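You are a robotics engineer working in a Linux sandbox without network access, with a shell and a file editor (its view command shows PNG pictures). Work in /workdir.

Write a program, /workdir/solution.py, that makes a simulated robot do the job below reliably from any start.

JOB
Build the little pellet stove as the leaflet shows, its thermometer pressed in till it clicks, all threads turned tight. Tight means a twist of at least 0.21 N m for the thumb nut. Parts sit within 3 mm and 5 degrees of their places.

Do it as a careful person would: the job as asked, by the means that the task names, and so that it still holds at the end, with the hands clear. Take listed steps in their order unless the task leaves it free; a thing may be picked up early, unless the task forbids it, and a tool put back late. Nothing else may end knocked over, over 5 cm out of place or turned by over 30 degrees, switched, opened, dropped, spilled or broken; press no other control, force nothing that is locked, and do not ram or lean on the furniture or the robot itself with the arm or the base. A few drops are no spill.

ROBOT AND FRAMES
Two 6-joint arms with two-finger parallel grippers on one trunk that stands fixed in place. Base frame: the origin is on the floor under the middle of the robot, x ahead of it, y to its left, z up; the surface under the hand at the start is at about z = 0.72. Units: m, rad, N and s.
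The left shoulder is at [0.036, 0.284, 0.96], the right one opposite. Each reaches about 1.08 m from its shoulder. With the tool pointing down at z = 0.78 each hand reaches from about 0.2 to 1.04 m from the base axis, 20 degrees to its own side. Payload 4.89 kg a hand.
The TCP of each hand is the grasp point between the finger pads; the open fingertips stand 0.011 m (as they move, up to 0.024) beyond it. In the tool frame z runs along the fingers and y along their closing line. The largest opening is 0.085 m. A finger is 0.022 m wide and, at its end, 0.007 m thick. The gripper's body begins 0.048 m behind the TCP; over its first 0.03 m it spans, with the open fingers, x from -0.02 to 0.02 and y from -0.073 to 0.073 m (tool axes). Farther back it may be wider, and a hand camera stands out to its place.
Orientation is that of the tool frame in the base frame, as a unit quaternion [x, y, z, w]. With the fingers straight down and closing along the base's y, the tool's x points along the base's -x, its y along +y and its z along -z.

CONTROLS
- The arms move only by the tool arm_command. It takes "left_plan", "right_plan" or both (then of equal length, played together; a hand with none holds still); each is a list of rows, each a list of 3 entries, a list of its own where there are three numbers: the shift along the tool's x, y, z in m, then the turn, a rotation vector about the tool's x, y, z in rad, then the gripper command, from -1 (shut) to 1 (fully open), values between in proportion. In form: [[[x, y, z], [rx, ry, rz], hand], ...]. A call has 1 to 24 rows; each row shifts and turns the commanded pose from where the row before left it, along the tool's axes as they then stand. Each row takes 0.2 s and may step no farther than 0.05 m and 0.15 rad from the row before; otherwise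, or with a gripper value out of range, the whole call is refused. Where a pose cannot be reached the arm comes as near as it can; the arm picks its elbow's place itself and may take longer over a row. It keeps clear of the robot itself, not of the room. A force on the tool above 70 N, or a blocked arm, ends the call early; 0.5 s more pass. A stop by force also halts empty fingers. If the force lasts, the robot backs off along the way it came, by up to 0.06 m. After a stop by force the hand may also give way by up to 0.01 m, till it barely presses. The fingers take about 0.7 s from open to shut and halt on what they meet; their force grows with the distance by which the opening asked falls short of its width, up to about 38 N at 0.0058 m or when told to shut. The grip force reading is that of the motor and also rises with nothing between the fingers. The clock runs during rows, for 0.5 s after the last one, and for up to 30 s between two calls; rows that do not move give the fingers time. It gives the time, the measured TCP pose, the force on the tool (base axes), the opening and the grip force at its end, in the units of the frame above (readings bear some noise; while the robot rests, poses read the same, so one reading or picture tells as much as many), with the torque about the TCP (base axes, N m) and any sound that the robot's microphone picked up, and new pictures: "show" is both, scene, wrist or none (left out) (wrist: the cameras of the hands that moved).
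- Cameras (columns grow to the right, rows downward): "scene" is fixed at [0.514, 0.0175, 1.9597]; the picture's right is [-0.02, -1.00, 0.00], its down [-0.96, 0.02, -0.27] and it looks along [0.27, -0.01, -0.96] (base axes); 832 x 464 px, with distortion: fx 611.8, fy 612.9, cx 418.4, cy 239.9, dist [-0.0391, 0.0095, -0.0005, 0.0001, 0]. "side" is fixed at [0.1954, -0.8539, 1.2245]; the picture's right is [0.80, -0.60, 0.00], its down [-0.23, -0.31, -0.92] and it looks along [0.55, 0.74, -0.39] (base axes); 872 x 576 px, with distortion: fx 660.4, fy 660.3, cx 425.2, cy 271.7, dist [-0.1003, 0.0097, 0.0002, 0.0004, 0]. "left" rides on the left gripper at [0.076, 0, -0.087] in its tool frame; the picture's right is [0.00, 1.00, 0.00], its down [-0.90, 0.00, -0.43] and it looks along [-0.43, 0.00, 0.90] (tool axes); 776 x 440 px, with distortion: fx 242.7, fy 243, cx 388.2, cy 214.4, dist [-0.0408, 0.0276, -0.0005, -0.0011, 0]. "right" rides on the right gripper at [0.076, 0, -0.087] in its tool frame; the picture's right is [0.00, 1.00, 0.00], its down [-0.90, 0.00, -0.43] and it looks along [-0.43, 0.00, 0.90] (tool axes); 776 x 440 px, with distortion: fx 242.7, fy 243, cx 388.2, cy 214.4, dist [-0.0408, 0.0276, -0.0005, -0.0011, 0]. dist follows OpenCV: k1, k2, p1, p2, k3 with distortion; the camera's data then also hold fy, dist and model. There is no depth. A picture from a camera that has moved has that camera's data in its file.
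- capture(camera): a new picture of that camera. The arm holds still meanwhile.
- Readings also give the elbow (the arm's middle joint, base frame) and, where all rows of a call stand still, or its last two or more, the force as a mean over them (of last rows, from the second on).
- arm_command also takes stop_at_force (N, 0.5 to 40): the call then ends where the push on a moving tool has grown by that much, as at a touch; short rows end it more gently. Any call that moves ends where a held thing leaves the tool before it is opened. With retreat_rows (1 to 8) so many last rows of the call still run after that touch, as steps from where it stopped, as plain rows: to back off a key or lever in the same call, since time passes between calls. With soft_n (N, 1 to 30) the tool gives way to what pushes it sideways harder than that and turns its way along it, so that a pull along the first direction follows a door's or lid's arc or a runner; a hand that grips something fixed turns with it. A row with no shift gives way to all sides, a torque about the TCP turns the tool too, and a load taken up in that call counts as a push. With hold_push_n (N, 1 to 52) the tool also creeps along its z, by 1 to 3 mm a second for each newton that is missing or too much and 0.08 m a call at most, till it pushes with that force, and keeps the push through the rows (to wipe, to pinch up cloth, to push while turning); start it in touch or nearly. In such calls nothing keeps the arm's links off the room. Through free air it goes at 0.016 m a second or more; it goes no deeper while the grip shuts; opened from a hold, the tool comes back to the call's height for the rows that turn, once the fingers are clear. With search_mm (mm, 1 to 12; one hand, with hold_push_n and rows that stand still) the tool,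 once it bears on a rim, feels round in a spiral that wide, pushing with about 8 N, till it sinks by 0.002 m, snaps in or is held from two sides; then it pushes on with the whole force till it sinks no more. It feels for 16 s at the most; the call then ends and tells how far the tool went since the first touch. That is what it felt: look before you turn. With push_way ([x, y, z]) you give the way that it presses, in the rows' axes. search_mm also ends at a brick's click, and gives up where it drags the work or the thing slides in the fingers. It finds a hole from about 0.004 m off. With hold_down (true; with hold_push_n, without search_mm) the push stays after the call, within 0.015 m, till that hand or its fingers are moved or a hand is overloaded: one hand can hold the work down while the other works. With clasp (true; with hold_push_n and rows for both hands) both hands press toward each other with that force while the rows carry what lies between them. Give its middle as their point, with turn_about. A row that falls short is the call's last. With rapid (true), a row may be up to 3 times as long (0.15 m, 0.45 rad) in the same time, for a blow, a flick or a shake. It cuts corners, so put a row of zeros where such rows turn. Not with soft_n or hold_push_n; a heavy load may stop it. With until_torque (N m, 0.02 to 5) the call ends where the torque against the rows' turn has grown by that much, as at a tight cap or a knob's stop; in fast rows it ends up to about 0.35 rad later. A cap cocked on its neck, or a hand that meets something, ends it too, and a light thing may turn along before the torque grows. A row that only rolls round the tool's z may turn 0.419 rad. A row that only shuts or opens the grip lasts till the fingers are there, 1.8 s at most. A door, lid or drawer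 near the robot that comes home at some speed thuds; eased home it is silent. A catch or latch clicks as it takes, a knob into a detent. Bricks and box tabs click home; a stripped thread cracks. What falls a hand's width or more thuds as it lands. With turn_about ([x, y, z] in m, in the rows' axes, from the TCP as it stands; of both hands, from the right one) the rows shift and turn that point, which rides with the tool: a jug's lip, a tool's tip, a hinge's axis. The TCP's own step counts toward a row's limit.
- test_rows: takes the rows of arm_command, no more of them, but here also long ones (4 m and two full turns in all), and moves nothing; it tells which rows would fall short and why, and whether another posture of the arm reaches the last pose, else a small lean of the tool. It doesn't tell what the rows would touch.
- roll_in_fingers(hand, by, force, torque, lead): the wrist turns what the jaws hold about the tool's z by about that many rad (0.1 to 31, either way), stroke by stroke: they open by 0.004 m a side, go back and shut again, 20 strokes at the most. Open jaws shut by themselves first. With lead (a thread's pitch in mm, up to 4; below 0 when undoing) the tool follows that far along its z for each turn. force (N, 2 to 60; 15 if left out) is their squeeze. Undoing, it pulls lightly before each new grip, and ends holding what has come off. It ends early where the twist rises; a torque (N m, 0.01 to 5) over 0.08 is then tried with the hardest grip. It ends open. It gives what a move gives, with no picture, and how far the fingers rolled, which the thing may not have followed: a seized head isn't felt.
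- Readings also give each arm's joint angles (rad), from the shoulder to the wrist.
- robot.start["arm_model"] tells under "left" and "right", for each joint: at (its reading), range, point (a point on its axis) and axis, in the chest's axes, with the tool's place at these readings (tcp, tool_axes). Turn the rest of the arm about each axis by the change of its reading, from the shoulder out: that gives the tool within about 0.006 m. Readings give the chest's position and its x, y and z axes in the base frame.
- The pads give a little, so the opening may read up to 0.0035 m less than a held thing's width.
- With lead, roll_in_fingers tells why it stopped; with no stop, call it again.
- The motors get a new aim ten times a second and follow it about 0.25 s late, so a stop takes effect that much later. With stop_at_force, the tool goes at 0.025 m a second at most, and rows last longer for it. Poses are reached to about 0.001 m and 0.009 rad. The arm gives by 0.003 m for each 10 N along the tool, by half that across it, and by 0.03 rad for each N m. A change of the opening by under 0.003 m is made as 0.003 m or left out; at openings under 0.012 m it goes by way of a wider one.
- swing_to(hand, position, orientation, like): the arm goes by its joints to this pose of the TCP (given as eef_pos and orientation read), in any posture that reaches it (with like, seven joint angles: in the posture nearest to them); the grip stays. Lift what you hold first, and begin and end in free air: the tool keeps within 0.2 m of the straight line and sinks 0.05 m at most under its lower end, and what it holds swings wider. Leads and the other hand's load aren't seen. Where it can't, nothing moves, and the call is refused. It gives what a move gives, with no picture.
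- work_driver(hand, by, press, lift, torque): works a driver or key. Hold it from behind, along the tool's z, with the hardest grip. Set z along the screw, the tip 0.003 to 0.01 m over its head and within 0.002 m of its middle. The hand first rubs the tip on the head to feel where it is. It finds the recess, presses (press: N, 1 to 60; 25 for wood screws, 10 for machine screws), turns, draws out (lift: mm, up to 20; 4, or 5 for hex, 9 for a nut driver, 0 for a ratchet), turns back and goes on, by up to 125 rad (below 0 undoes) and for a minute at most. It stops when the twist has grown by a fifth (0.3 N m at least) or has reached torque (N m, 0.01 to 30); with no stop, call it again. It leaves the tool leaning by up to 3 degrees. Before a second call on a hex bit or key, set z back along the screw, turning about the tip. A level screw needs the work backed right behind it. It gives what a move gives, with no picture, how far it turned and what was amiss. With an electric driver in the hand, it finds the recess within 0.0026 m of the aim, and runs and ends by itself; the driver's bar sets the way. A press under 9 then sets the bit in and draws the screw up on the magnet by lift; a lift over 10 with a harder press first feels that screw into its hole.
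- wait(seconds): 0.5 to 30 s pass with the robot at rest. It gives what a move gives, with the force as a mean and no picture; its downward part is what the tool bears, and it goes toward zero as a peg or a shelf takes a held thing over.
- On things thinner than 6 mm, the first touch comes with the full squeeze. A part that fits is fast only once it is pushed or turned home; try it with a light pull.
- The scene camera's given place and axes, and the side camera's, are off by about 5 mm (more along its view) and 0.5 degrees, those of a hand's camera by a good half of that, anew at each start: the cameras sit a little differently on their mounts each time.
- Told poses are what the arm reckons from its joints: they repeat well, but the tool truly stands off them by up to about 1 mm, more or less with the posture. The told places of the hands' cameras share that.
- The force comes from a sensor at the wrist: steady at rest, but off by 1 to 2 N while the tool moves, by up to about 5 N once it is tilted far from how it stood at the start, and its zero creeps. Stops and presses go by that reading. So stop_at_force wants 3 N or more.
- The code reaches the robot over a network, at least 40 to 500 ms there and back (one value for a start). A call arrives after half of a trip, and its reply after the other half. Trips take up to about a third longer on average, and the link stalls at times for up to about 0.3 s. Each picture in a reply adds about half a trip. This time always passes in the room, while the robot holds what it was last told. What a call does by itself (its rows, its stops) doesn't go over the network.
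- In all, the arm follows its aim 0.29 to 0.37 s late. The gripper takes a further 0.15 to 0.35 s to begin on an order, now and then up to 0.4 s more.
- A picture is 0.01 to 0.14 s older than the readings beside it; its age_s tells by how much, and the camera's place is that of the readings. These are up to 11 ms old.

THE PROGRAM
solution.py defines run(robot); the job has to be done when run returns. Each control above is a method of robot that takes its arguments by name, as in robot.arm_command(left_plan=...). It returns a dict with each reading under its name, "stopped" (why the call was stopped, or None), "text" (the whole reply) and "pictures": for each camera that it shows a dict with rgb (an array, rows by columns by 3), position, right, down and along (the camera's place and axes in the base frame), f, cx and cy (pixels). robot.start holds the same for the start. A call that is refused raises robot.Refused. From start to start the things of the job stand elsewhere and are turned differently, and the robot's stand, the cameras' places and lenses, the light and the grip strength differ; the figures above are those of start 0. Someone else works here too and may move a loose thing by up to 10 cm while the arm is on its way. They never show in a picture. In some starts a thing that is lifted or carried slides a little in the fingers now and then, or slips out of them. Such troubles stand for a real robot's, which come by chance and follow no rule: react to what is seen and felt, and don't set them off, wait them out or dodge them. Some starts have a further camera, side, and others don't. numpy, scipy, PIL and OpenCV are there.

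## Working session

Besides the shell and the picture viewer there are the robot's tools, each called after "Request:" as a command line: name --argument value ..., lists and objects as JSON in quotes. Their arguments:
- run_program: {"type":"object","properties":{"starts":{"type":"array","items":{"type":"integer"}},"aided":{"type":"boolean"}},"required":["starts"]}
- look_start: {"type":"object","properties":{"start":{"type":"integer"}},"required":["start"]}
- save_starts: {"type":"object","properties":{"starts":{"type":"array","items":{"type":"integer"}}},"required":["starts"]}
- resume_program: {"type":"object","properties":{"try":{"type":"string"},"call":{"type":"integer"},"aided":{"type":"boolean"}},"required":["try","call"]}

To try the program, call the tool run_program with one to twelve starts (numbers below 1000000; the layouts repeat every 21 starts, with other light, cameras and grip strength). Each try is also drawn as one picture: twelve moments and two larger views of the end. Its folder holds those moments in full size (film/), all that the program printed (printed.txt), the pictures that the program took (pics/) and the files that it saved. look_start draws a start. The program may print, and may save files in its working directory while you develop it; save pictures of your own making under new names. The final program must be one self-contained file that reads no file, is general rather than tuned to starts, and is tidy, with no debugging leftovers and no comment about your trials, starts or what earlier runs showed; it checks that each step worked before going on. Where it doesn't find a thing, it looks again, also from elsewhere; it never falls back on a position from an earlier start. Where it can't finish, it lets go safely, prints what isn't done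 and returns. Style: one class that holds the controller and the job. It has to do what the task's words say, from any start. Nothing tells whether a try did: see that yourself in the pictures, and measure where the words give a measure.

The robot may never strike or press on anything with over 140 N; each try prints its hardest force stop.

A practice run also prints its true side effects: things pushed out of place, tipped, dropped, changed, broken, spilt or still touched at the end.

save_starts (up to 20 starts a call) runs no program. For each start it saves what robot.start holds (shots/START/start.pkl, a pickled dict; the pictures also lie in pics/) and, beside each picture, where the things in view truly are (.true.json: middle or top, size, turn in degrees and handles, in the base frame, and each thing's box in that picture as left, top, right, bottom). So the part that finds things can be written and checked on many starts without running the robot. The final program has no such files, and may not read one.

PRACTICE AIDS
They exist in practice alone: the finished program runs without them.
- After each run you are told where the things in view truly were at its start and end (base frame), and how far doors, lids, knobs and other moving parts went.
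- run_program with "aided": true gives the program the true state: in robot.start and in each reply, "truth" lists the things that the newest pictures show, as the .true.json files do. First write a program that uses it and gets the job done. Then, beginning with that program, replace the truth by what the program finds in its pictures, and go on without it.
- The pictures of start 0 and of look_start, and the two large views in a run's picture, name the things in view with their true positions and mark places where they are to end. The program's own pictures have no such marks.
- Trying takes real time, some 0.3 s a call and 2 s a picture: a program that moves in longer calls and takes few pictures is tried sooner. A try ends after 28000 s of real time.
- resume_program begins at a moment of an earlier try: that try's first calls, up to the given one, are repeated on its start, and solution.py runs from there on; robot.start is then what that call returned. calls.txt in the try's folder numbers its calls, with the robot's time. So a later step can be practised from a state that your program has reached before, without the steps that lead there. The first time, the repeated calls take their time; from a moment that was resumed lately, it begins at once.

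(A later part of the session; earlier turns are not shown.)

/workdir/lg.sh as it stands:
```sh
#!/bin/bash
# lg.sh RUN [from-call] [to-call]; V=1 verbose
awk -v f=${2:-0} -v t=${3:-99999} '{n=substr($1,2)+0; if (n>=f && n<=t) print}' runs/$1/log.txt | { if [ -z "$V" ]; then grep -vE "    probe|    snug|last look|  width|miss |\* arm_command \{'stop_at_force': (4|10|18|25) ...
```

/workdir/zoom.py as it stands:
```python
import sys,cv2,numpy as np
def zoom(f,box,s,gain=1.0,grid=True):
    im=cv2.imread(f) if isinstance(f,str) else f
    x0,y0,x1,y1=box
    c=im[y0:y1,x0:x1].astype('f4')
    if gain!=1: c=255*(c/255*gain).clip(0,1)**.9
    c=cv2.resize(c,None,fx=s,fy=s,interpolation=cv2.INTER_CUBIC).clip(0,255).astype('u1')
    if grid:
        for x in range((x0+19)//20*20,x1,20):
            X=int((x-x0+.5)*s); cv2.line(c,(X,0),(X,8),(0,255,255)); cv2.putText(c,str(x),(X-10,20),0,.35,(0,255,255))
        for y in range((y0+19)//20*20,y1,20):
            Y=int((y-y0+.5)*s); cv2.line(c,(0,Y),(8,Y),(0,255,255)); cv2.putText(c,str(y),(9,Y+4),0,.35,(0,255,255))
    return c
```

Request:
run_program --starts '[133,134,141,137,139,145]' --aided true

```text
start 133: the program ran to its end; ended at 1791 s after 687 calls; force stops 0; side effects: ov base was pushed out of place; picture: runs/025_start133/film.png
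truly, at the start (base frame, m): fire brick middle [0.767, -0.223, 0.731], turned -90.0 degrees; fire brick middle [0.735, -0.301, 0.731], turned 87.0 degrees; fire brick middle [0.767, -0.392, 0.731], turned -92.0 degrees; fire brick middle [0.792, -0.464, 0.731], turned -88.0 degrees; flame guard middle [0.91, -0.281, 0.752], turned -108.0 degrees; stove front middle [0.96, -0.297, 0.775], turned -108.0 degrees; fire grate middle [0.711, -0.563, 0.738], turned -156.0 degrees; stove hood middle [1.023, 0.37, 0.786], turned -80.0 degrees; chimney pipe middle [0.743, 0.251, 0.77], turned 67.0 degrees; rain cowl middle [0.636, 0.419, 0.742], turned 60.0 degrees; pellet hopper middle [0.596, -0.025, 0.748], turned -5.0 degrees; hopper lid middle [0.58, 0.201, 0.734], turned 178.0 degrees; thumb nut middle [0.609, -0.154, 0.727], turned -3.0 degrees; thumb nut middle [0.606, 0.292, 0.727], turned -119.0 degrees; stove thermometer middle [0.636, 0.085, 0.738], turned 163.0 degrees; thermometer block middle [0.707, 0.15, 0.736], turned -90.0 degrees
truly, at the end (base frame, m): fire brick middle [0.701, 0.044, 0.761], turned -89.0 degrees; fire brick middle [0.703, -0.11, 0.761], turned 90.0 degrees; fire brick middle [0.702, -0.007, 0.761], turned -89.0 degrees; fire brick middle [0.703, -0.057, 0.761], turned -90.0 degrees; flame guard middle [0.797, -0.033, 0.776], turned -90.0 degrees; stove front middle [0.959, -0.297, 0.775], turned -107.0 degrees; fire grate middle [0.841, -0.032, 0.768], turned 90.0 degrees; stove hood middle [0.742, -0.034, 0.816], turned -90.0 degrees; chimney pipe middle [0.743, 0.251, 0.77], turned 67.0 degrees; rain cowl middle [0.636, 0.419, 0.742], turned 60.0 degrees; pellet hopper middle [0.514, 0.098, 0.748], turned -5.0 degrees; hopper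 lid middle [0.58, 0.201, 0.734], turned 178.0 degrees; thumb nut middle [0.738, 0.107, 0.812], turned -41.0 degrees; thumb nut middle [0.74, -0.173, 0.812], turned -149.0 degrees; stove thermometer middle [0.591, 0.107, 0.737], turned -51.0 degrees
the thermometer is nowhere to be seen; trying again
the thermometer is nowhere to be seen; trying again
the thermometer is nowhere to be seen; trying again
the thermometer is nowhere to be seen; trying again
the thermometer is nowhere to be seen; trying again
the thermometer can not be brought to its place; trying again
the thermometer can not be brought to its place; trying again
the thermometer can not be brought to its place; trying again
the thermometer can not be brought to its place; trying again
the thermometer can not be brought to its place; trying again
the thermometer can not be brought to its place; trying again
the thermometer can not be brought to its place; trying again
the thermometer can not be brought to its place; trying again
the thermometer can not be brought to its place; trying again
the thermometer can not be brought to its place; trying again
the thermometer can not be brought to its place; trying again
the thermometer can not be brought to its place; trying again
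the thermometer can not be brought to its place; trying again
the thermometer can not be brought to its place; trying again
the thermometer can not be brought to its place; trying again
the thermometer can not be brought to its place; trying again
the thermometer can not be brought to its place; trying again
the thermometer can not be brought to its place; trying again
the thermometer can not be brought to its place; trying again
the thermometer can not be brought to its place; trying again
the thermometer can not be brought to its place; trying again
the thermometer can not be brought to its place; trying again
the thermometer can not be brought to its place; trying again
the thermometer can not be brought to its place; trying again
the thermometer can not be brought to its place; trying again
the thermometer can not be brought to its place; trying again
the thermometer can not be brought to its place; trying again
the thermometer can not be brought to its place; trying again
the thermometer can not be brought to its place; trying again
Stopped because the thermometer can not be brought to its place. Not done: thermometer, front, hopper, lid, chimney, cowl.

start 134: the program ran to its end; ended at 1675 s after 632 calls; force stops 0; side effects: none; picture: runs/025_start134/film.png
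truly, at the start (base frame, m): fire brick middle [0.881, -0.073, 0.731], turned -90.0 degrees; fire brick middle [0.864, -0.179, 0.731], turned -79.0 degrees; fire brick middle [0.876, -0.321, 0.731], turned 95.0 degrees; fire brick middle [0.665, -0.206, 0.731], turned 10.0 degrees; flame guard middle [1.003, -0.251, 0.752], turned -91.0 degrees; stove front middle [1.056, -0.253, 0.775], turned -91.0 degrees; fire grate middle [0.831, -0.457, 0.738], turned -71.0 degrees; stove hood middle [1.02, 0.464, 0.786], turned -87.0 degrees; chimney pipe middle [0.701, 0.498, 0.77], turned -4.0 degrees; rain cowl middle [0.697, 0.632, 0.742], turned -117.0 degrees; pellet hopper middle [0.815, 0.422, 0.748], turned -100.0 degrees; hopper lid middle [0.699, 0.284, 0.734], turned 111.0 degrees; thumb nut middle [0.75, 0.564, 0.727], turned 99.0 degrees; thumb nut middle [0.82, 0.529, 0.727], turned -163.0 degrees; stove thermometer middle [0.719, 0.382, 0.738], turned -98.0 degrees; thermometer block middle [0.807, 0.3, 0.736], turned -90.0 degrees
truly, at the end (base frame, m): fire brick middle [0.895, 0.095, 0.761], turned -91.0 degrees; fire brick middle [0.897, 0.145, 0.761], turned -91.0 degrees; fire brick middle [0.894, 0.042, 0.761], turned 89.0 degrees; fire brick middle [0.897, 0.195, 0.761], turned 89.0 degrees; flame guard middle [0.992, 0.116, 0.776], turned -91.0 degrees; stove front middle [0.783, 0.121, 0.8], turned -91.0 degrees; fire grate middle [1.033, 0.115, 0.768], turned 88.0 degrees; stove hood middle [0.938, 0.118, 0.816], turned -91.0 degrees; chimney pipe middle [0.844, 0.12, 0.9], turned -36.0 degrees; rain cowl middle [0.844, 0.12, 0.961], turned 152.0 degrees; pellet hopper middle [1.035, 0.116, 0.866], turned -132.0 degrees; hopper lid middle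 [1.034, 0.116, 0.902], turned 109.0 degrees; thumb nut middle [0.93, -0.023, 0.812], turned 50.0 degrees; thumb nut middle [0.937, 0.257, 0.812], turned 97.0 degrees; stove thermometer middle [0.905, 0.072, 0.853], turned -88.0 degrees
The stove is built.

start 141: the program ran to its end; ended at 1351 s after 592 calls; force stops 0; side effects: ov base was pushed out of place; picture: runs/025_start141/film.png
truly, at the start (base frame, m): fire brick middle [0.83, -0.075, 0.731], turned -96.0 degrees; fire brick middle [0.834, -0.161, 0.731], turned -87.0 degrees; fire brick middle [0.867, -0.233, 0.731], turned -90.0 degrees; fire brick middle [0.672, -0.336, 0.731], turned 17.0 degrees; flame guard middle [1.018, -0.194, 0.752], turned -71.0 degrees; stove front middle [1.068, -0.177, 0.775], turned -71.0 degrees; fire grate middle [0.877, -0.358, 0.738], turned 19.0 degrees; stove hood middle [1.132, 0.51, 0.786], turned -177.0 degrees; chimney pipe middle [0.848, 0.519, 0.77], turned 108.0 degrees; rain cowl middle [0.663, 0.561, 0.742], turned 118.0 degrees; pellet hopper middle [0.613, 0.326, 0.748], turned 71.0 degrees; hopper lid middle [0.736, 0.388, 0.734], turned -118.0 degrees; thumb nut middle [0.697, 0.172, 0.727], turned -67.0 degrees; thumb nut middle [0.885, 0.618, 0.727], turned 54.0 degrees; stove thermometer middle [0.904, 0.387, 0.738], turned -107.0 degrees; thermometer block middle [0.807, 0.3, 0.736], turned -90.0 degrees
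truly, at the end (base frame, m): fire brick middle [0.691, 0.004, 0.761], turned -90.0 degrees; fire brick middle [0.691, 0.108, 0.761], turned -90.0 degrees; fire brick middle [0.691, 0.056, 0.761], turned -90.0 degrees; fire brick middle [0.69, 0.158, 0.761], turned 90.0 degrees; flame guard middle [0.787, 0.082, 0.776], turned 90.0 degrees; stove front middle [1.044, -0.178, 0.775], turned -60.0 degrees; fire grate middle [0.828, 0.082, 0.768], turned 90.0 degrees; stove hood middle [1.132, 0.51, 0.786], turned -177.0 degrees; chimney pipe middle [0.848, 0.519, 0.77], turned 108.0 degrees; rain cowl middle [0.663, 0.561, 0.742], turned 118.0 degrees; pellet hopper middle [0.613, 0.326, 0.748], turned 71.0 degrees; hopper lid middle [0.736, 0.388, 0.734], turned -118.0 degrees; thumb nut middle [0.693, 0.273, 0.727], turned -51.0 degrees; thumb nut middle [0.885, 0.618, 0.727], turned 54.0 degrees; stove thermometer middle [0.904, 0.387, 0.738], turned -107.0 degrees
the hood could not be gripped; trying again
the hood could not be gripped; trying again
the hood could not be gripped; trying again
the hood could not be gripped; trying again
Stopped because the hood could not be gripped. Not done: hood, nut, nut, thermometer, front, hopper, lid, chimney, cowl.

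start 137: the program ran to its end; ended at 1825 s after 599 calls; force stops 0; side effects: ov base was pushed out of place; picture: runs/025_start137/film.png
truly, at the start (base frame, m): fire brick middle [0.657, 0.082, 0.731], turned -9.0 degrees; fire brick middle [0.819, -0.241, 0.731], turned -94.0 degrees; fire brick middle [0.626, -0.152, 0.731], turned 143.0 degrees; fire brick middle [0.779, -0.332, 0.731], turned -97.0 degrees; flame guard middle [0.987, -0.28, 0.752], turned -97.0 degrees; stove front middle [1.039, -0.286, 0.775], turned -97.0 degrees; fire grate middle [0.803, -0.476, 0.738], turned -107.0 degrees; stove hood middle [1.066, 0.422, 0.786], turned -95.0 degrees; chimney pipe middle [0.79, 0.53, 0.77], turned 40.0 degrees; rain cowl middle [0.622, 0.491, 0.742], turned 154.0 degrees; pellet hopper middle [0.603, 0.295, 0.748], turned -75.0 degrees; hopper lid middle [0.811, 0.355, 0.734], turned 76.0 degrees; thumb nut middle [0.819, 0.277, 0.727], turned 148.0 degrees; thumb nut middle [0.86, 0.627, 0.727], turned -28.0 degrees; stove thermometer middle [0.708, 0.369, 0.738], turned 115.0 degrees; thermometer block middle [0.757, 0.25, 0.736], turned -90.0 degrees
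truly, at the end (base frame, m): fire brick middle [0.696, 0.09, 0.761], turned -90.0 degrees; fire brick middle [0.697, -0.013, 0.761], turned -90.0 degrees; fire brick middle [0.696, 0.14, 0.761], turned 90.0 degrees; fire brick middle [0.697, 0.038, 0.761], turned -90.0 degrees; flame guard middle [0.792, 0.064, 0.776], turned -90.0 degrees; stove front middle [0.596, -0.216, 0.724], turned -91.0 degrees; fire grate middle [0.835, 0.065, 0.768], turned 91.0 degrees; stove hood middle [0.737, 0.064, 0.816], turned -90.0 degrees; chimney pipe middle [0.79, 0.53, 0.77], turned 40.0 degrees; rain cowl middle [0.622, 0.491, 0.742], turned 154.0 degrees; pellet hopper middle [0.603, 0.295, 0.748], turned -75.0 degrees; hopper lid middle [0.811, 0.355, 0.734], turned 76.0 degrees; thumb nut middle [0.733, 0.204, 0.812], turned 141.0 degrees; thumb nut middle [0.734, -0.076, 0.812], turned -93.0 degrees; stove thermometer middle [0.706, 0.018, 0.853], turned -86.0 degrees
the brick slipped out of the fingers; trying again
the nut slipped out of the fingers; trying again
the front slipped out of the fingers; trying again
the front could not be gripped; trying again
the front could not be gripped; trying again
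the front could not be gripped; trying again
Stopped because the front could not be gripped. Not done: front, hopper, lid, chimney, cowl.

start 139: the program ran to its end; ended at 1356 s after 503 calls; force stops 0; side effects: ov base was pushed out of place; picture: runs/025_start139/film.png
truly, at the start (base frame, m): fire brick middle [0.655, -0.064, 0.731], turned 159.0 degrees; fire brick middle [0.803, -0.205, 0.731], turned -94.0 degrees; fire brick middle [0.809, -0.279, 0.731], turned -88.0 degrees; fire brick middle [0.801, -0.376, 0.731], turned -89.0 degrees; flame guard middle [0.956, -0.267, 0.752], turned -71.0 degrees; stove front middle [1.006, -0.25, 0.775], turned -71.0 degrees; fire grate middle [0.865, -0.498, 0.738], turned 60.0 degrees; stove hood middle [0.989, 0.416, 0.786], turned -172.0 degrees; chimney pipe middle [0.614, 0.44, 0.77], turned 65.0 degrees; rain cowl middle [0.712, 0.606, 0.742], turned -54.0 degrees; pellet hopper middle [0.688, 0.342, 0.748], turned -81.0 degrees; hopper lid middle [0.663, 0.233, 0.734], turned -143.0 degrees; thumb nut middle [0.777, 0.337, 0.727], turned 129.0 degrees; thumb nut middle [0.975, 0.615, 0.727], turned 135.0 degrees; stove thermometer middle [0.648, 0.108, 0.738], turned 115.0 degrees; thermometer block middle [0.757, 0.25, 0.736], turned -90.0 degrees
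truly, at the end (base frame, m): fire brick middle [0.694, 0.131, 0.761], turned 90.0 degrees; fire brick middle [0.693, 0.081, 0.761], turned -90.0 degrees; fire brick middle [0.695, 0.029, 0.761], turned -89.0 degrees; fire brick middle [0.696, -0.023, 0.761], turned -89.0 degrees; flame guard middle [0.79, 0.054, 0.776], turned 90.0 degrees; stove front middle [1.005, -0.25, 0.775], turned -71.0 degrees; fire grate middle [0.832, 0.054, 0.768], turned -90.0 degrees; stove hood middle [0.735, 0.055, 0.817], turned -90.0 degrees; chimney pipe middle [0.614, 0.44, 0.77], turned 65.0 degrees; rain cowl middle [0.712, 0.606, 0.742], turned -54.0 degrees; pellet hopper middle [0.688, 0.342, 0.748], turned -81.0 degrees; hopper lid middle [0.663, 0.233, 0.734], turned -143.0 degrees; thumb nut middle [0.73, 0.195, 0.812], turned 59.0 degrees; thumb nut middle [1.217, 0.138, 0.734], turned 125.0 degrees; stove thermometer middle [0.758, 0.249, 0.747], turned 139.0 degrees
the nut slipped out of the fingers; trying again
the nut is nowhere to be seen; trying again
the nut is nowhere to be seen; trying again
the nut is nowhere to be seen; trying again
Stopped because the nut is nowhere to be seen. Not done: nut, thermometer, front, hopper, lid, chimney, cowl.

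start 145: the program ran to its end; ended at 1954 s after 640 calls; force stops 0; side effects: none; picture: runs/025_start145/film.png
truly, at the start (base frame, m): fire brick middle [0.644, 0.043, 0.731], turned 174.0 degrees; fire brick middle [0.741, -0.143, 0.731], turned -87.0 degrees; fire brick middle [0.785, -0.23, 0.731], turned -91.0 degrees; fire brick middle [0.784, -0.307, 0.731], turned -95.0 degrees; flame guard middle [0.974, -0.235, 0.752], turned -82.0 degrees; stove front middle [1.026, -0.227, 0.775], turned -82.0 degrees; fire grate middle [0.829, -0.426, 0.738], turned -139.0 degrees; stove hood middle [1.043, 0.496, 0.786], turned 97.0 degrees; chimney pipe middle [0.625, 0.514, 0.77], turned 12.0 degrees; rain cowl middle [0.819, 0.404, 0.742], turned -49.0 degrees; pellet hopper middle [0.72, 0.422, 0.748], turned -90.0 degrees; hopper lid middle [0.663, 0.244, 0.734], turned 11.0 degrees; thumb nut middle [0.708, 0.359, 0.727], turned -112.0 degrees; thumb nut middle [0.824, 0.609, 0.727], turned 28.0 degrees; stove thermometer middle [0.803, 0.54, 0.738], turned 123.0 degrees; thermometer block middle [0.757, 0.3, 0.736], turned -90.0 degrees
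truly, at the end (base frame, m): fire brick middle [0.845, 0.099, 0.761], turned 93.0 degrees; fire brick middle [0.838, 0.202, 0.761], turned -87.0 degrees; fire brick middle [0.846, 0.049, 0.761], turned -87.0 degrees; fire brick middle [0.841, 0.152, 0.761], turned -87.0 degrees; flame guard middle [0.942, 0.131, 0.776], turned -87.0 degrees; stove front middle [0.729, 0.12, 0.8], turned -87.0 degrees; fire grate middle [0.98, 0.131, 0.768], turned 93.0 degrees; stove hood middle [0.884, 0.128, 0.816], turned -87.0 degrees; chimney pipe middle [0.791, 0.123, 0.9], turned -30.0 degrees; rain cowl middle [0.792, 0.123, 0.962], turned -74.0 degrees; pellet hopper middle [0.981, 0.132, 0.866], turned -114.0 degrees; hopper lid middle [0.98, 0.131, 0.902], turned 1.0 degrees; thumb nut middle [0.873, 0.267, 0.812], turned 149.0 degrees; thumb nut middle [0.887, -0.012, 0.812], turned -42.0 degrees; stove thermometer middle [0.855, 0.08, 0.852], turned -85.0 degrees
The stove is built.
```

```bash
cd /workdir; for r in 133 141 137 139; do echo "=== $r"; grep -nE "SETBACK|checkpoint" runs/025_start$r/log.txt | cut -c1-120 | uniq -f2 | head -40; done
```

```text
=== 133
27:[31] == checkpoint survey t 94.8 real 101
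80:[120] SETBACK the thermometer is nowhere to be seen
81:[120] == checkpoint setback t 308.6 real 260
96:[152] SETBACK the thermometer is nowhere to be seen
97:[152] == checkpoint setback t 391.5 real 317
112:[184] SETBACK the thermometer is nowhere to be seen
113:[184] == checkpoint setback t 475.0 real 376
128:[216] SETBACK the thermometer is nowhere to be seen
129:[216] == checkpoint setback t 557.8 real 445
144:[248] SETBACK the thermometer is nowhere to be seen
145:[248] == checkpoint setback t 641.2 real 507
146:[248] SETBACK the thermometer is nowhere to be seen
147:[248] == checkpoint setback t 641.2 real 507
151:[251] SETBACK the thermometer can not be brought to its place
152:[251] == checkpoint setback t 648.3 real 514
153:[252] SETBACK the thermometer can not be brought to its place
154:[252] == checkpoint setback t 650.1 real 515
155:[253] SETBACK the thermometer can not be brought to its place
156:[253] == checkpoint setback t 651.0 real 515
157:[254] SETBACK the thermometer can not be brought to its place
158:[254] == checkpoint setback t 652.0 real 516
159:[255] SETBACK the thermometer can not be brought to its place
160:[255] == checkpoint setback t 653.0 real 516
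161:[255] SETBACK the thermometer can not be brought to its place
162:[255] == checkpoint setback t 653.0 real 516
172:[285] == checkpoint near t 731.2 real 574
207:[335] == checkpoint step 0 brick t 819.8 real 653
230:[365] == checkpoint step 1 brick t 875.0 real 703
260:[403] == checkpoint step 2 brick t 944.0 real 759
289:[439] == checkpoint step 3 brick t 1009.6 real 813
314:[471] == checkpoint step 4 guard t 1071.0 real 874
380:[564] == checkpoint step 5 grate t 1231.7 real 1034
415:[608] == checkpoint step 6 hood t 1329.2 real 1135
440:[634] == checkpoint step 7 nut t 1543.8 real 1382
465:[661] == checkpoint step 8 nut t 1762.3 real 1647
466:[661] SETBACK the thermometer can not be brought to its place
467:[661] == checkpoint setback t 1762.3 real 1647
468:[662] SETBACK the thermometer can not be brought to its place
469:[662] == checkpoint setback t 1763.6 real 1648
470:[663] SETBACK the thermometer can not be brought to its place
=== 141
23:[24] == checkpoint survey t 81.0 real 88
50:[85] == checkpoint near t 240.3 real 205
72:[116] == checkpoint step 0 brick t 305.9 real 253
121:[187] == checkpoint step 1 brick t 440.9 real 364
153:[228] == checkpoint step 2 brick t 520.2 real 434
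183:[265] == checkpoint step 3 brick t 590.4 real 500
217:[311] == checkpoint step 4 guard t 690.6 real 601
251:[345] == checkpoint step 5 grate t 763.4 real 662
296:[394] SETBACK the hood could not be gripped
297:[394] == checkpoint setback t 884.1 real 756
346:[443] SETBACK the hood could not be gripped
347:[443] == checkpoint setback t 999.3 real 848
392:[492] SETBACK the hood could not be gripped
393:[492] == checkpoint setback t 1110.2 real 936
442:[541] SETBACK the hood could not be gripped
443:[541] == checkpoint setback t 1227.6 real 1034
492:[590] SETBACK the hood could not be gripped
493:[590] == checkpoint setback t 1345.0 real 1133
=== 137
24:[26] == checkpoint survey t 92.9 real 107
50:[86] == checkpoint near t 261.8 real 226
74:[118] == checkpoint step 0 brick t 333.8 real 279
80:[125] SETBACK the brick slipped out of the fingers
81:[125] == checkpoint setback t 351.6 real 291
106:[158] == checkpoint step 1 brick t 423.0 real 347
137:[198] == checkpoint step 2 brick t 507.4 real 421
167:[233] == checkpoint step 3 brick t 580.8 real 488
193:[266] == checkpoint step 4 guard t 653.6 real 557
216:[296] == checkpoint step 5 grate t 721.2 real 617
248:[338] == checkpoint step 6 hood t 816.7 real 699
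273:[364] == checkpoint step 7 nut t 1040.1 real 915
288:[388] SETBACK the nut slipped out of the fingers
289:[388] == checkpoint setback t 1109.1 real 976
315:[416] == checkpoint step 8 nut t 1336.1 real 1242
335:[446] == checkpoint step 9 thermometer t 1416.4 real 1323
342:[457] SETBACK the front slipped out of the fingers
343:[457] == checkpoint setback t 1450.9 real 1350
393:[492] SETBACK the front could not be gripped
394:[492] == checkpoint setback t 1541.8 real 1434
444:[527] SETBACK the front could not be gripped
445:[527] == checkpoint setback t 1633.2 real 1517
495:[562] SETBACK the front could not be gripped
496:[562] == checkpoint setback t 1725.9 real 1602
546:[597] SETBACK the front could not be gripped
547:[597] == checkpoint setback t 1819.1 real 1690
=== 139
23:[25] == checkpoint survey t 86.9 real 96
57:[90] == checkpoint near t 262.1 real 221
79:[121] == checkpoint step 0 brick t 330.1 real 271
103:[153] == checkpoint step 1 brick t 397.4 real 324
135:[194] == checkpoint step 2 brick t 479.1 real 392
164:[228] == checkpoint step 3 brick t 551.2 real 462
190:[262] == checkpoint step 4 guard t 625.2 real 538
225:[311] == checkpoint step 5 grate t 727.8 real 636
260:[353] == checkpoint step 6 hood t 832.5 real 737
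283:[378] == checkpoint step 7 nut t 1049.0 real 965
291:[389] SETBACK the nut slipped out of the fingers
292:[389] == checkpoint setback t 1081.9 real 996
307:[417] SETBACK the nut is nowhere to be seen
308:[417] == checkpoint setback t 1151.3 real 1046
323:[445] SETBACK the nut is nowhere to be seen
324:[445] == checkpoint setback t 1217.4 real 1093
339:[473] SETBACK the nut is nowhere to be seen
340:[473] == checkpoint setback t 1283.4 real 1142
355:[501] SETBACK the nut is nowhere to be seen
356:[501] == checkpoint setback t 1351.4 real 1194
```

```bash
cd /workdir; ./lg.sh 025_start133 0 125 | grep -vE 'hold |parent|  lowered' | cut -c1-190
```

```text
[3] search base
[3]   find base 0.52 of [0.52 0.45 0.49 0.29 0.14 0.25] (828.5 -23.7 720.0 | -0.28) 
[3] table (2.2 -2.9 0.0 | -0.04) 0.67
[6]   find base 0.48 of [0.48] (834.5 -21.6 720.0 | 0.11) 
[6] table (2.2 -2.4 0.0 | -0.38) 0.78
[8]   find hood 0.71 of [0.71 0.5  0.51 0.46 0.71 0.7 ] (1022.7 367.8 720.0 | 9.26) err [ 3.1 -1.7 -0.3] yaw -80.0
[8]   find full rack 0.59 of [0.59 0.5  0.14 0.43 0.34 0.18] (938.4 -294.6 720.0 | -18.45) 
[8]   find brick 0.89 of [0.89 0.88 0.86] (764.9 -225.3 720.0 | -0.28) err [-2.1 -2.3  0. ] yaw -90.0
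[8]   find brick 0.88 of [0.88 0.86 0.76] (732.3 -304.0 720.0 | -3.81) err [-2.7 -3.   0. ] yaw 87.0
[8]   find brick 0.86 of [0.86 0.76 0.79] (764.1 -395.7 720.0 | -1.75) err [-2.9 -3.7  0. ] yaw -92.0
[8]   find brick 0.81 of [0.76 0.79 0.81] (790.2 -467.5 720.0 | 2.41) err [-1.8 -3.5  0. ] yaw -88.0
[8]   find grate 0.64 of [0.64 0.62 0.62] (706.1 -566.1 720.0 | -65.60) err [-4.9 -3.1 -0.3] yaw -156.0
[8]   find hopper 0.63 of [0.63 0.31 0.63] (593.0 -24.2 720.0 | -0.26) err [-3.   0.8  0.6] yaw -5.0
[8]   find nut 0.67 of [0.67 0.57 0.26] (606.5 -154.9 720.0 | -0.26) err [-2.5 -0.9  0.5] yaw -3.0
[8]   find nut 0.57 of [0.57 0.26 0.16] (607.7 291.6 720.0 | -0.26) err [ 1.7 -0.4  0.5] yaw -119.0
[8]   find stand 0.56 of [0.56 0.22 0.18] (707.7 149.9 720.0 | -0.13) 
[8]   find lid 0.27 of [0.23 0.24 0.27] (739.7 249.0 720.0 | -0.26) err [159.7  48.   -1. ] yaw 178.0
[8]   find thermometer 0.73 of [0.73 0.39 0.34] (635.4 84.8 720.0 | -0.26) err [-0.6 -0.2  0.6] yaw 163.0
[8]   find cowl 0.75 of [0.75 0.28 0.37] (638.9 419.3 720.0 | -0.26) err [2.9 0.3 0. ] yaw 60.0
[8]   find chimney 0.58 of [0.58 0.34 0.23] (744.2 250.8 720.0 | -0.26) err [ 1.2 -0.2  0. ] yaw 67.0
[8] search lid
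[8]   find lid 0.27 of [0.27 0.25 0.26] (724.8 289.4 720.0 | -0.26) err [144.8  88.4  -1. ] yaw 178.0
[10]   find lid 0.15 of [0.15 0.13 0.1 ] (648.4 -41.1 720.0 | -0.26) err [  68.4 -242.1   -1. ] yaw 178.0
[13]   find lid 0.81 of [0.81 0.11 0.07] (581.0 197.5 720.0 | -0.26) err [ 1.  -3.5 -1. ] yaw 178.0
[22] calibrated right 4 0.7 (-0.4 0.5 4.5 | -0.16 0.00 -0.00) (836.3 -20.8 720.0 | 0.16)
[31] calibrated left 4 0.7 (2.5 0.1 -2.4 | 0.13 0.07 0.00) (836.2 -19.8 720.0 | 0.10)
[31] == checkpoint survey t 94.8 real 101
[31] work place 0.49 (732.9 -38.2 720.0 | 0.10) ['brick', 'hopper', 'nut', 'thermometer']
[31] take brick right lean 0 open 0.08
[34]   find brick 0.88 of [0.88] (768.5 -223.5 720.0 | 0.13) err [ 1.5 -0.5  0. ] yaw -90.0
[38] park brick (575.4 -302.8 720.0 | -90.28)
[46]   find brick 0.79 of [0.79] (576.9 -302.0 720.0 | -90.38) err [ 0.9 -1.   0. ] yaw 179.0
[46] take hopper right lean 0 open 0.085
[48]   find hopper 0.55 of [0.55] (596.9 -25.3 720.0 | -0.26) err [ 0.9 -0.3  0.6] yaw -5.0
[51]   backing out None
[52] take hopper right lean 0 open 0.085
[54]   find hopper 0.04 of [0.04] (609.5 -34.1 720.0 | -0.26) err [-31.5 -65.1   0.6] yaw -5.0
[54]   find hopper 0.00 of [] - 
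[54]   find hopper 0.61 of [0.04 0.61 0.19 0.21] (642.4 31.2 720.0 | -0.26) err [1.4 0.2 0.6] yaw -5.0
[54] take hopper left lean 0 open 0.085
[57]   find hopper 0.53 of [0.53] (642.1 31.5 720.0 | -0.26) err [1.1 0.5 0.6] yaw -5.0
[61] park hopper (517.2 97.5 720.0 | -0.26)
[69]   find hopper 0.49 of [0.49] (515.1 98.1 720.0 | -0.26) err [1.1 0.1 0.6] yaw -5.0
[69] take nut right lean 0 open 0.058
[74]   find nut 0.69 of [0.69] (610.1 -154.6 720.0 | -0.26) err [ 1.1 -0.6  0.5] yaw -3.0
[74]   both 0.65 (610.1 -154.6 720.0 | -0.26) err [ 1.1 -0.6  0.5] yaw -3.0
[78] park nut (516.0 -162.5 720.0 | -0.26)
[86]   find nut 0.72 of [0.72] (514.3 -162.8 720.0 | -0.26) err [ 1.3 -0.8  0.5] yaw -2.0
[86] take thermometer left lean 0 open 0.064
[89]   find thermometer 0.05 of [0.05] (631.9 72.4 720.0 | -109.26) err [13.9 -2.7  1.6] tilt 90 yaw 132.0
[89]   find thermometer 0.06 of [0.06] (620.8 69.8 720.0 | 10.74) err [ 2.8 -5.2  1.6] tilt 90 yaw 132.0
[89]   find thermometer 0.06 of [0.05 0.06 0.06] (620.8 69.8 720.0 | 10.74) err [ 2.8 -5.2  1.6] tilt 90 yaw 132.0
[89] search thermometer
[91]   find thermometer 0.37 of [0.37 0.34 0.13] (1205.4 -82.0 720.0 | -0.26) err [ 587.4 -157.     1.6] tilt 90 yaw 132.0
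[93]   find thermometer 0.13 of [0.13] (598.9 65.3 720.0 | 20.74) err [-19.1  -9.7   1.6] tilt 90 yaw 132.0
[95]   find thermometer 0.00 of [] - 
[98]   find thermometer 0.21 of [0.21] (603.3 55.6 720.0 | 94.74) err [-14.7 -19.4   1.6] tilt 90 yaw 132.0
[100]   find thermometer 0.14 of [0.14] (613.1 45.7 720.0 | 130.74) err [ -4.9 -29.3   1.6] tilt 90 yaw 132.0
[102]   find thermometer 0.16 of [0.16 0.11 0.08] (424.5 364.0 720.0 | -46.26) err [-193.5  289.     1.6] tilt 90 yaw 132.0
[105]   find thermometer 0.00 of [] - 
[107]   find thermometer 0.27 of [0.21 0.27] (1208.5 -28.8 720.0 | -43.26) err [ 590.5 -103.8    1.6] tilt 90 yaw 132.0
[110]   find thermometer 0.21 of [0.16 0.21 0.2 ] (1154.9 -166.8 720.0 | -0.26) err [ 536.9 -241.8    1.6] tilt 90 yaw 132.0
[113]   find thermometer 0.18 of [0.18 0.08 0.12] (973.2 523.9 720.0 | -0.26) err [355.2 448.9   1.6] tilt 90 yaw 132.0
[116]   find thermometer 0.09 of [0.09] (449.7 -585.7 720.0 | -0.26) err [-168.3 -660.7    1.6] tilt 90 yaw 132.0
[118]   find thermometer 0.00 of [] - 
[120]   find thermometer 0.18 of [0.18 0.18 0.18] (1047.6 -488.0 720.0 | -0.26) err [ 429.7 -563.     1.6] tilt 90 yaw 132.0
[120] SETBACK the thermometer is nowhere to be seen
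[120] == checkpoint setback t 308.6 real 260
[121] search thermometer
[123]   find thermometer 0.38 of [0.33 0.38 0.12] (1205.1 -80.7 720.0 | -0.26) err [ 587.1 -155.7    1.6] tilt 90 yaw 132.0
[125]   find thermometer 0.20 of [0.2] (601.3 64.5 720.0 | 32.74) err [-16.6 -10.5   1.6] tilt 90 yaw 132.0
```

```bash
cd /workdir; V=1 ./lg.sh 025_start141 345 370; echo; V=1 ./lg.sh 025_start137 446 475;  echo; V=1 ./lg.sh 025_start139 378 417
```

```text
[345]   parent base 0.5 (0.0 0.4 0.0 | 0.04)
[345]   seat grate 0.73 0.74 [-0.472 -0.23   0.309] 0.4 err [-0.7  0.   0. ] yaw 90.0
[345] == checkpoint step 5 grate t 763.4 real 662
[345] take hood left lean 53 open 0.085
[348]   find hood 0.56 of [0.56] (1132.7 514.3 720.0 | -87.92) err [ 0.8  0.8 -0.3] yaw -177.0
[351]   last look 0.12 (-0.6 1.2 0.0 | 0.04) tool (-0.7 -0.2 0.4 | 0.12 -0.22 -0.03)
[351]   backing out None
[352] take hood left lean 53 open 0.085
[354]   find hood 0.48 of [0.48] (1133.2 513.9 720.0 | -87.72) err [ 1.4  0.5 -0.3] yaw -177.0
[354]   find hood 0.48 of [0.48 0.48 0.2 ] (1133.3 513.9 720.0 | -87.72) err [ 1.4  0.4 -0.3] yaw -177.0
[354]   find hood 0.48 of [0.48 0.48 0.23 0.48 0.31 0.3  0.17] (1133.2 513.9 720.0 | -87.72) err [ 1.4  0.5 -0.3] yaw -177.0
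[357]   last look 0.14 (-0.3 0.5 0.0 | -0.10) tool (-0.3 -0.3 -0.2 | -0.13 0.04 -0.21)
[357]   backing out None
[358] take hood left lean 53 open 0.085
[360]   find hood 0.53 of [0.53] (1132.9 514.2 720.0 | -87.79) err [ 1.1  0.7 -0.3] yaw -177.0
[360]   find hood 0.54 of [0.54 0.52 0.16] (1133.0 514.2 720.0 | -87.79) err [ 1.2  0.7 -0.3] yaw -177.0
[360]   find hood 0.54 of [0.53 0.54 0.26 0.2  0.31 0.3  0.12] (1133.0 514.2 720.0 | -87.79) err [ 1.2  0.7 -0.3] yaw -177.0
[363]   last look 0.14 (-0.5 0.5 0.0 | 0.06) tool (-0.3 -1.0 0.1 | 0.12 -0.12 0.10)
[363]   backing out None
[364] take hood left lean 53 open 0.085
[366]   find hood 0.54 of [0.54] (1132.5 514.3 720.0 | -87.80) err [ 0.6  0.8 -0.3] yaw -177.0
[366]   find hood 0.54 of [0.54 0.53 0.17] (1132.5 514.3 720.0 | -87.80) err [ 0.7  0.8 -0.3] yaw -177.0
[366]   find hood 0.54 of [0.54 0.54 0.53 0.24 0.32 0.32 0.3 ] (1132.5 514.3 720.0 | -87.80) err [ 0.7  0.8 -0.3] yaw -177.0
[369]   last look 0.15 (0.1 1.2 0.0 | -0.18) tool (0.2 0.2 0.2 | 0.02 -0.32 -0.11)
[369]   backing out None
[370] take hood left lean 53 open 0.085

[446]   parent hood 0.81 (-0.1 -0.2 0.0 | -0.01)
[446]   seat thermometer 0.83 0.83 [ 1.191 -0.168 -0.238] 0.4 err [ 0.3  0.2 -0.1] yaw -86.0
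[446] == checkpoint step 9 thermometer t 1416.4 real 1323
[449]   find base 0.61 of [0.61] (735.7 64.9 720.0 | 0.15) 
[449] take front right lean 15 open 0.079
[451]   find front 0.64 of [0.64] (1052.9 -287.2 725.5 | -0.28 -4.63 -6.90) err [ 2.3  0.2 -0.3] tilt 5 yaw -97.0
[454]   last look 0.43 (-0.1 -0.2 0.0 | 0.01 0.71 0.07) tool (-0.0 0.3 -0.1 | 0.27 -0.57 -0.08)
[455]   width 0.0502
[457]    * arm_command {} stopped in row 19 (right hand): the held thing left the tool
[457] SETBACK the front slipped out of the fingers
[457] == checkpoint setback t 1450.9 real 1350
[460]   find base 0.65 of [0.65] (735.8 64.9 720.0 | 0.14) 
[460] search front
[462]   find front 0.50 of [0.45 0.47 0.5 ] (481.8 171.6 720.0 | -0.00 0.06 0.48) err [-121.9  387.6   46. ] tilt 78 yaw -91.0
[462] take front left lean 0 open 0.079
[464]   find front 0.08 of [0.08] (477.0 175.8 720.0 | 0.00 -0.17 -0.30) err [-126.9  391.9   46. ] tilt 78 yaw -91.0
[464]   find front 0.14 of [0.14 0.13] (468.7 171.4 720.0 | 0.02 -4.26 -0.24) err [-138.7  387.4   45.3] tilt 78 yaw -91.0
[464]   find front 0.24 of [0.08 0.17 0.18 0.24] (387.6 120.3 720.0 | 2.07 2.15 -90.17) err [-208.3  341.7   46.3] tilt 78 yaw -91.0
[464] search front
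[466]   find front 0.51 of [0.45 0.51 0.47] (481.6 226.9 720.0 | -0.00 0.01 0.36) err [-122.2  442.8   46. ] tilt 78 yaw -91.0
[466] take front left lean 0 open 0.079
[468]   find front 0.07 of [0.07] (477.1 230.3 720.0 | 0.00 -0.38 -0.25) err [-126.9  446.3   45.9] tilt 78 yaw -91.0
[468]   find front 0.14 of [0.13 0.14 0.07] (468.7 231.7 720.0 | 0.01 -4.30 -0.31) err [-138.7  447.7   45.3] tilt 78 yaw -91.0
[468]   find front 0.20 of [0.07 0.2  0.12 0.11] (369.6 82.3 720.0 | -5.26 -5.46 -90.16) err [-226.5  311.9   44.7] tilt 78 yaw -91.0
[468] search front
[470]   find front 0.48 of [0.44 0.44 0.48] (481.6 177.2 720.0 | -0.00 0.15 0.42) err [-122.   393.1   46. ] tilt 78 yaw -91.0
[470] take front left lean 0 open 0.079
[472]   find front 0.07 of [0.07] (476.8 180.0 720.0 | 0.00 -0.26 -0.25) err [-127.2  396.1   46. ] tilt 78 yaw -91.0
[472]   find front 0.14 of [0.13 0.14 0.07] (468.8 180.2 720.0 | 0.02 -4.03 -0.29) err [-138.5  396.2   45.3] tilt 78 yaw -91.0
[472]   find front 0.17 of [0.07 0.17 0.1  0.11] (396.8 44.9 720.0 | -2.92 -3.04 -90.32) err [-199.2  271.9   45.4] tilt 78 yaw -91.0
[472] search front
[474]   find front 0.50 of [0.47 0.49 0.5 ] (481.8 171.6 720.0 | -0.00 0.06 0.43) err [-121.9  387.6   46. ] tilt 78 yaw -91.0
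[474] take front left lean 0 open 0.079

[378]   parent hood 0.69 (-0.1 0.2 0.0 | -0.02)
[378]   seat nut 0.88 0.88 [-0.716 -0.669 -0.186] 0.3 err [-0.  -1.1  0.3] yaw 59.0
[378] == checkpoint step 7 nut t 1049.0 real 965
[378] take nut left lean 30 open 0.058
[382]   find nut 0.73 of [0.73] (974.6 613.6 720.0 | -0.20) err [-0.4 -1.4  0.5] yaw 135.0
[382]   both 0.7 (974.3 613.8 720.0 | -0.20) err [-0.7 -1.2  0.5] yaw 135.0
[385]   last look 0.76 (0.4 0.5 0.0 | 0.00) tool (-0.4 -0.2 -1.4 | -0.04 0.06 -0.04)
[386]   width 0.0279
[386] park nut (963.8 502.4 720.0 | -60.20)
[389]    * arm_command {'show': 'wrist'} stopped in row 2 (left hand): the held thing left the tool
[389] SETBACK the nut slipped out of the fingers
[389] == checkpoint setback t 1081.9 real 996
[390] search nut
[392]   find nut 0.28 of [0.28] (1215.2 139.0 720.0 | -0.20) err [-1.8  1.  -6.5] tilt 90 yaw 125.0
[394]   find nut 0.00 of [] - 
[396]   find nut 0.00 of [] - 
[398]   find nut 0.39 of [0.39 0.3 ] (1226.4 137.0 720.0 | -0.20) err [ 9.4 -1.  -6.5] tilt 90 yaw 125.0
[400]   find nut 0.00 of [] - 
[402]   find nut 0.00 of [] - 
[404]   find nut 0.14 of [0.14 0.13 0.14] (463.2 28.0 720.0 | -0.20) err [-266.8 -167.   -84.5] yaw 59.0
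[407]   find nut 0.31 of [0.31] (1221.9 140.0 720.0 | -0.20) err [ 4.9  2.  -6.5] tilt 90 yaw 125.0
[409]   find nut 0.00 of [] - 
[411]   find nut 0.14 of [0.14] (465.3 -30.3 720.0 | -0.20) err [-264.7 -225.3  -84.5] yaw 59.0
[413]   find nut 0.00 of [0. 0.] (1058.9 -197.9 720.0 | -0.20) err [-158.1 -335.9   -6.5] tilt 90 yaw 125.0
[415]   find nut 0.00 of [] - 
[417]   find nut 0.13 of [0.13] (464.9 -363.4 720.0 | -0.20) err [-265.1 -558.4  -84.5] yaw 59.0
[417] SETBACK the nut is nowhere to be seen
[417] == checkpoint setback t 1151.3 real 1046
```

View /workdir/runs/025_start139/film.png

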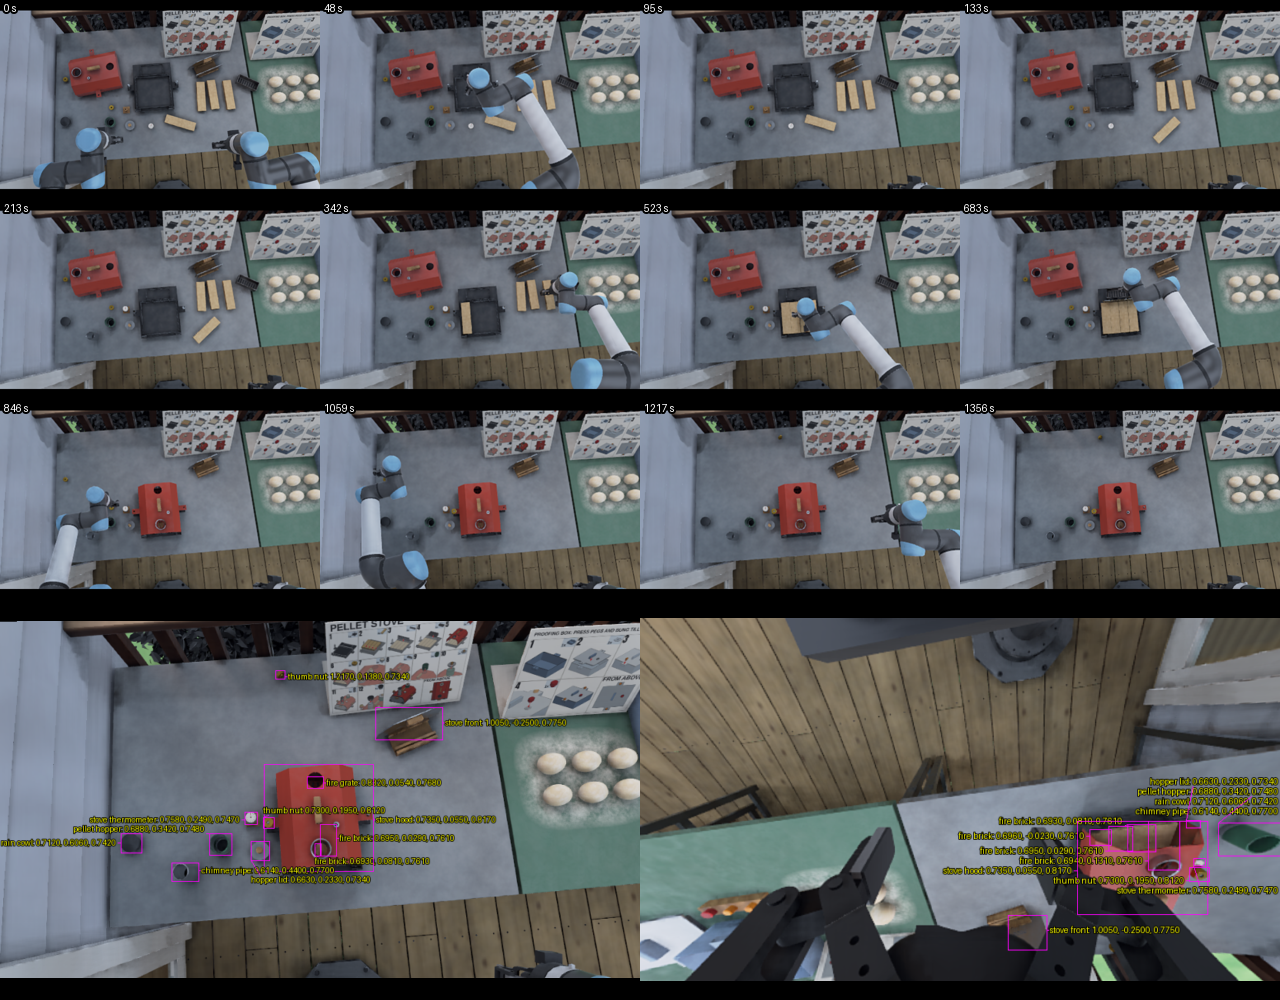

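```bash
cd /workdir; cat mont.py; cat dev.py | head -40; ls runs/025_start133/snaps | grep png | head -40 | tr '\n' ' '; sed -n '380,392p' runs/025_start139/calls.txt | cut -c1-200
```

```text
import sys,cv2,numpy as np
def mont(files,out,cols=2,scale=1.0,crop=None):
    ims=[]
    for f in files:
        im=cv2.imread(f) if isinstance(f,str) else f
        if im is None: continue
        if crop: im=im[crop[1]:crop[3],crop[0]:crop[2]]
        im=cv2.resize(im,None,fx=scale,fy=scale,interpolation=cv2.INTER_CUBIC if scale>1 else cv2.INTER_AREA)
        if isinstance(f,str): cv2.putText(im,f[-28:],(3,14),0,0.45,(0,255,255),1)
        ims.append(im)
    h=max(i.shape[0] for i in ims); w=max(i.shape[1] for i in ims)
    rows=(len(ims)+cols-1)//cols
    M=np.zeros((rows*h,cols*w,3),np.uint8)
    for k,i in enumerate(ims): M[(k//cols)*h:(k//cols)*h+i.shape[0],(k%cols)*w:(k%cols)*w+i.shape[1]]=i
    cv2.imwrite(out,M)
if __name__=='__main__':
    out=sys.argv[1]; cols=int(sys.argv[2]); sc=float(sys.argv[3]); fs=sys.argv[4:]
    crop=None
    if ',' in fs[0]: crop=[int(x) for x in fs[0].split(',')]; fs=fs[1:]
    mont(fs,out,cols,sc,crop)
import glob,json,os,sys,pickle,time
exec(''.join(open(f).read() for f in sorted(glob.glob('/workdir/src/[a-c]*.py'))))
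from mont import mont
from zoom import zoom
np.set_printoptions(precision=4,suppress=True,linewidth=160)
MOUNT=frame((.076,0,-.0865)); MOUNT[:3,:3]=np.array([[0,1,0],[-.9029,0,-.4299],[-.4299,0,.9029]]).T
def newmount(k=1): return Record(fix=np.eye(4),slack=np.array([.003]*3+[.005]*3)*k)
def loadview(f,mount,hand=None):
    d=json.load(open(f[:-4]+'.json')); d['rgb']=cv2.imread(f)[...,::-1]
    v=make_view(d,mount,[]); v.file=f; v.tool=v.told@inverse(MOUNT)
    if hand is not None: v.hands=[(hand,v.tool)]
    return v
def draw(v,items,s=3,gain=1.0,pad=15,box=None,maxw=780):
    im=cv2.imread(v.file) if hasattr(v,'file') else (v.image-12).clip(0,255).astype('u1')[...,::-1]
    E=[(visible_edges(v,sh,p),p) for sh,p in items]; E=[(e,edge_pixels(e,p)[0]) for e,p in E if len(e.points)]
    if box is None:
        if not E: return im[:50,:50]
        A=np.vstack([p for e,p in E]); box=[*np.maximum(A.min(0)-pad,0).astype(int),*np.minimum(A.max(0)+pad,im.shape[1::-1]).astype(int)]
    s=min(s,maxw/(box[2]-box[0]),maxw*.75/(box[3]-box[1]))
    c=np.ascontiguousarray(zoom(im,box,s,gain,False))
    for e,P in E:
        for p,sg in zip(P,e.sign):
            q=(p-box[:2]+.5)*s-.5; cv2.circle(c,tuple((q*8).astype(int)),6,(0,255,0) if sg else (0,255,255),-1,cv2.LINE_AA,3)
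    return c
def fitdims(build,P,names,groups,mounts,iters=(4,3,3,2,2,1.5,1.5),prior=3.):
    """groups: list of dict(views,pose,slack); P in mm"""
    P=dict(P); P0=dict(P)
    for reach in iters:
        sh=build(P); J=[];r=[];w=[]
        dsh=[]
        for n in names:
            for eps in(1e-3,-1e-3):
                s2=build({**P,n:P[n]+eps})
                if len(s2.points)==len(sh.points): break
            dsh.append((s2,eps))
        N=len(names)+6*len(groups)+6*len(mounts)
        for gi,g in enumerate(groups):
            for v in g['views']:
                e=visible_edges(v,sh,g['pose'],g.get('others',()))
                if len(e.points)<5: continue
0003.png 0006.png 0008.png 0010.png 0013.png 0016.png 0018.png 0020.png 0022.png 0025.png 0027.png 0029.png 0031.png 0034.png 0037.png 0041.png 0046.png 0048.png 0051.png 0054.png 0057.png 0060.png 0064.png 0069.png 0072.png 0074.png 0077.png 0081.png 0086.png 0089.png 0091.png 0093.png 0095.png 0098.png 0100.png 0102.png 0105.png 0107.png 0110.png 0113.png 380 1060.4 s arm_command
381 1064.8 s arm_command
382 1066.1 s arm_command
383 1068.4 s arm_command
384 1071.4 s arm_command
385 1072.7 s arm_command
386 1074.7 s arm_command
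387 1077.1 s arm_command
388 1080.6 s arm_command
389 1081.9 s arm_command
390 1083.2 s arm_command
391 1088.3 s arm_command
392 1088.7 s capture
```

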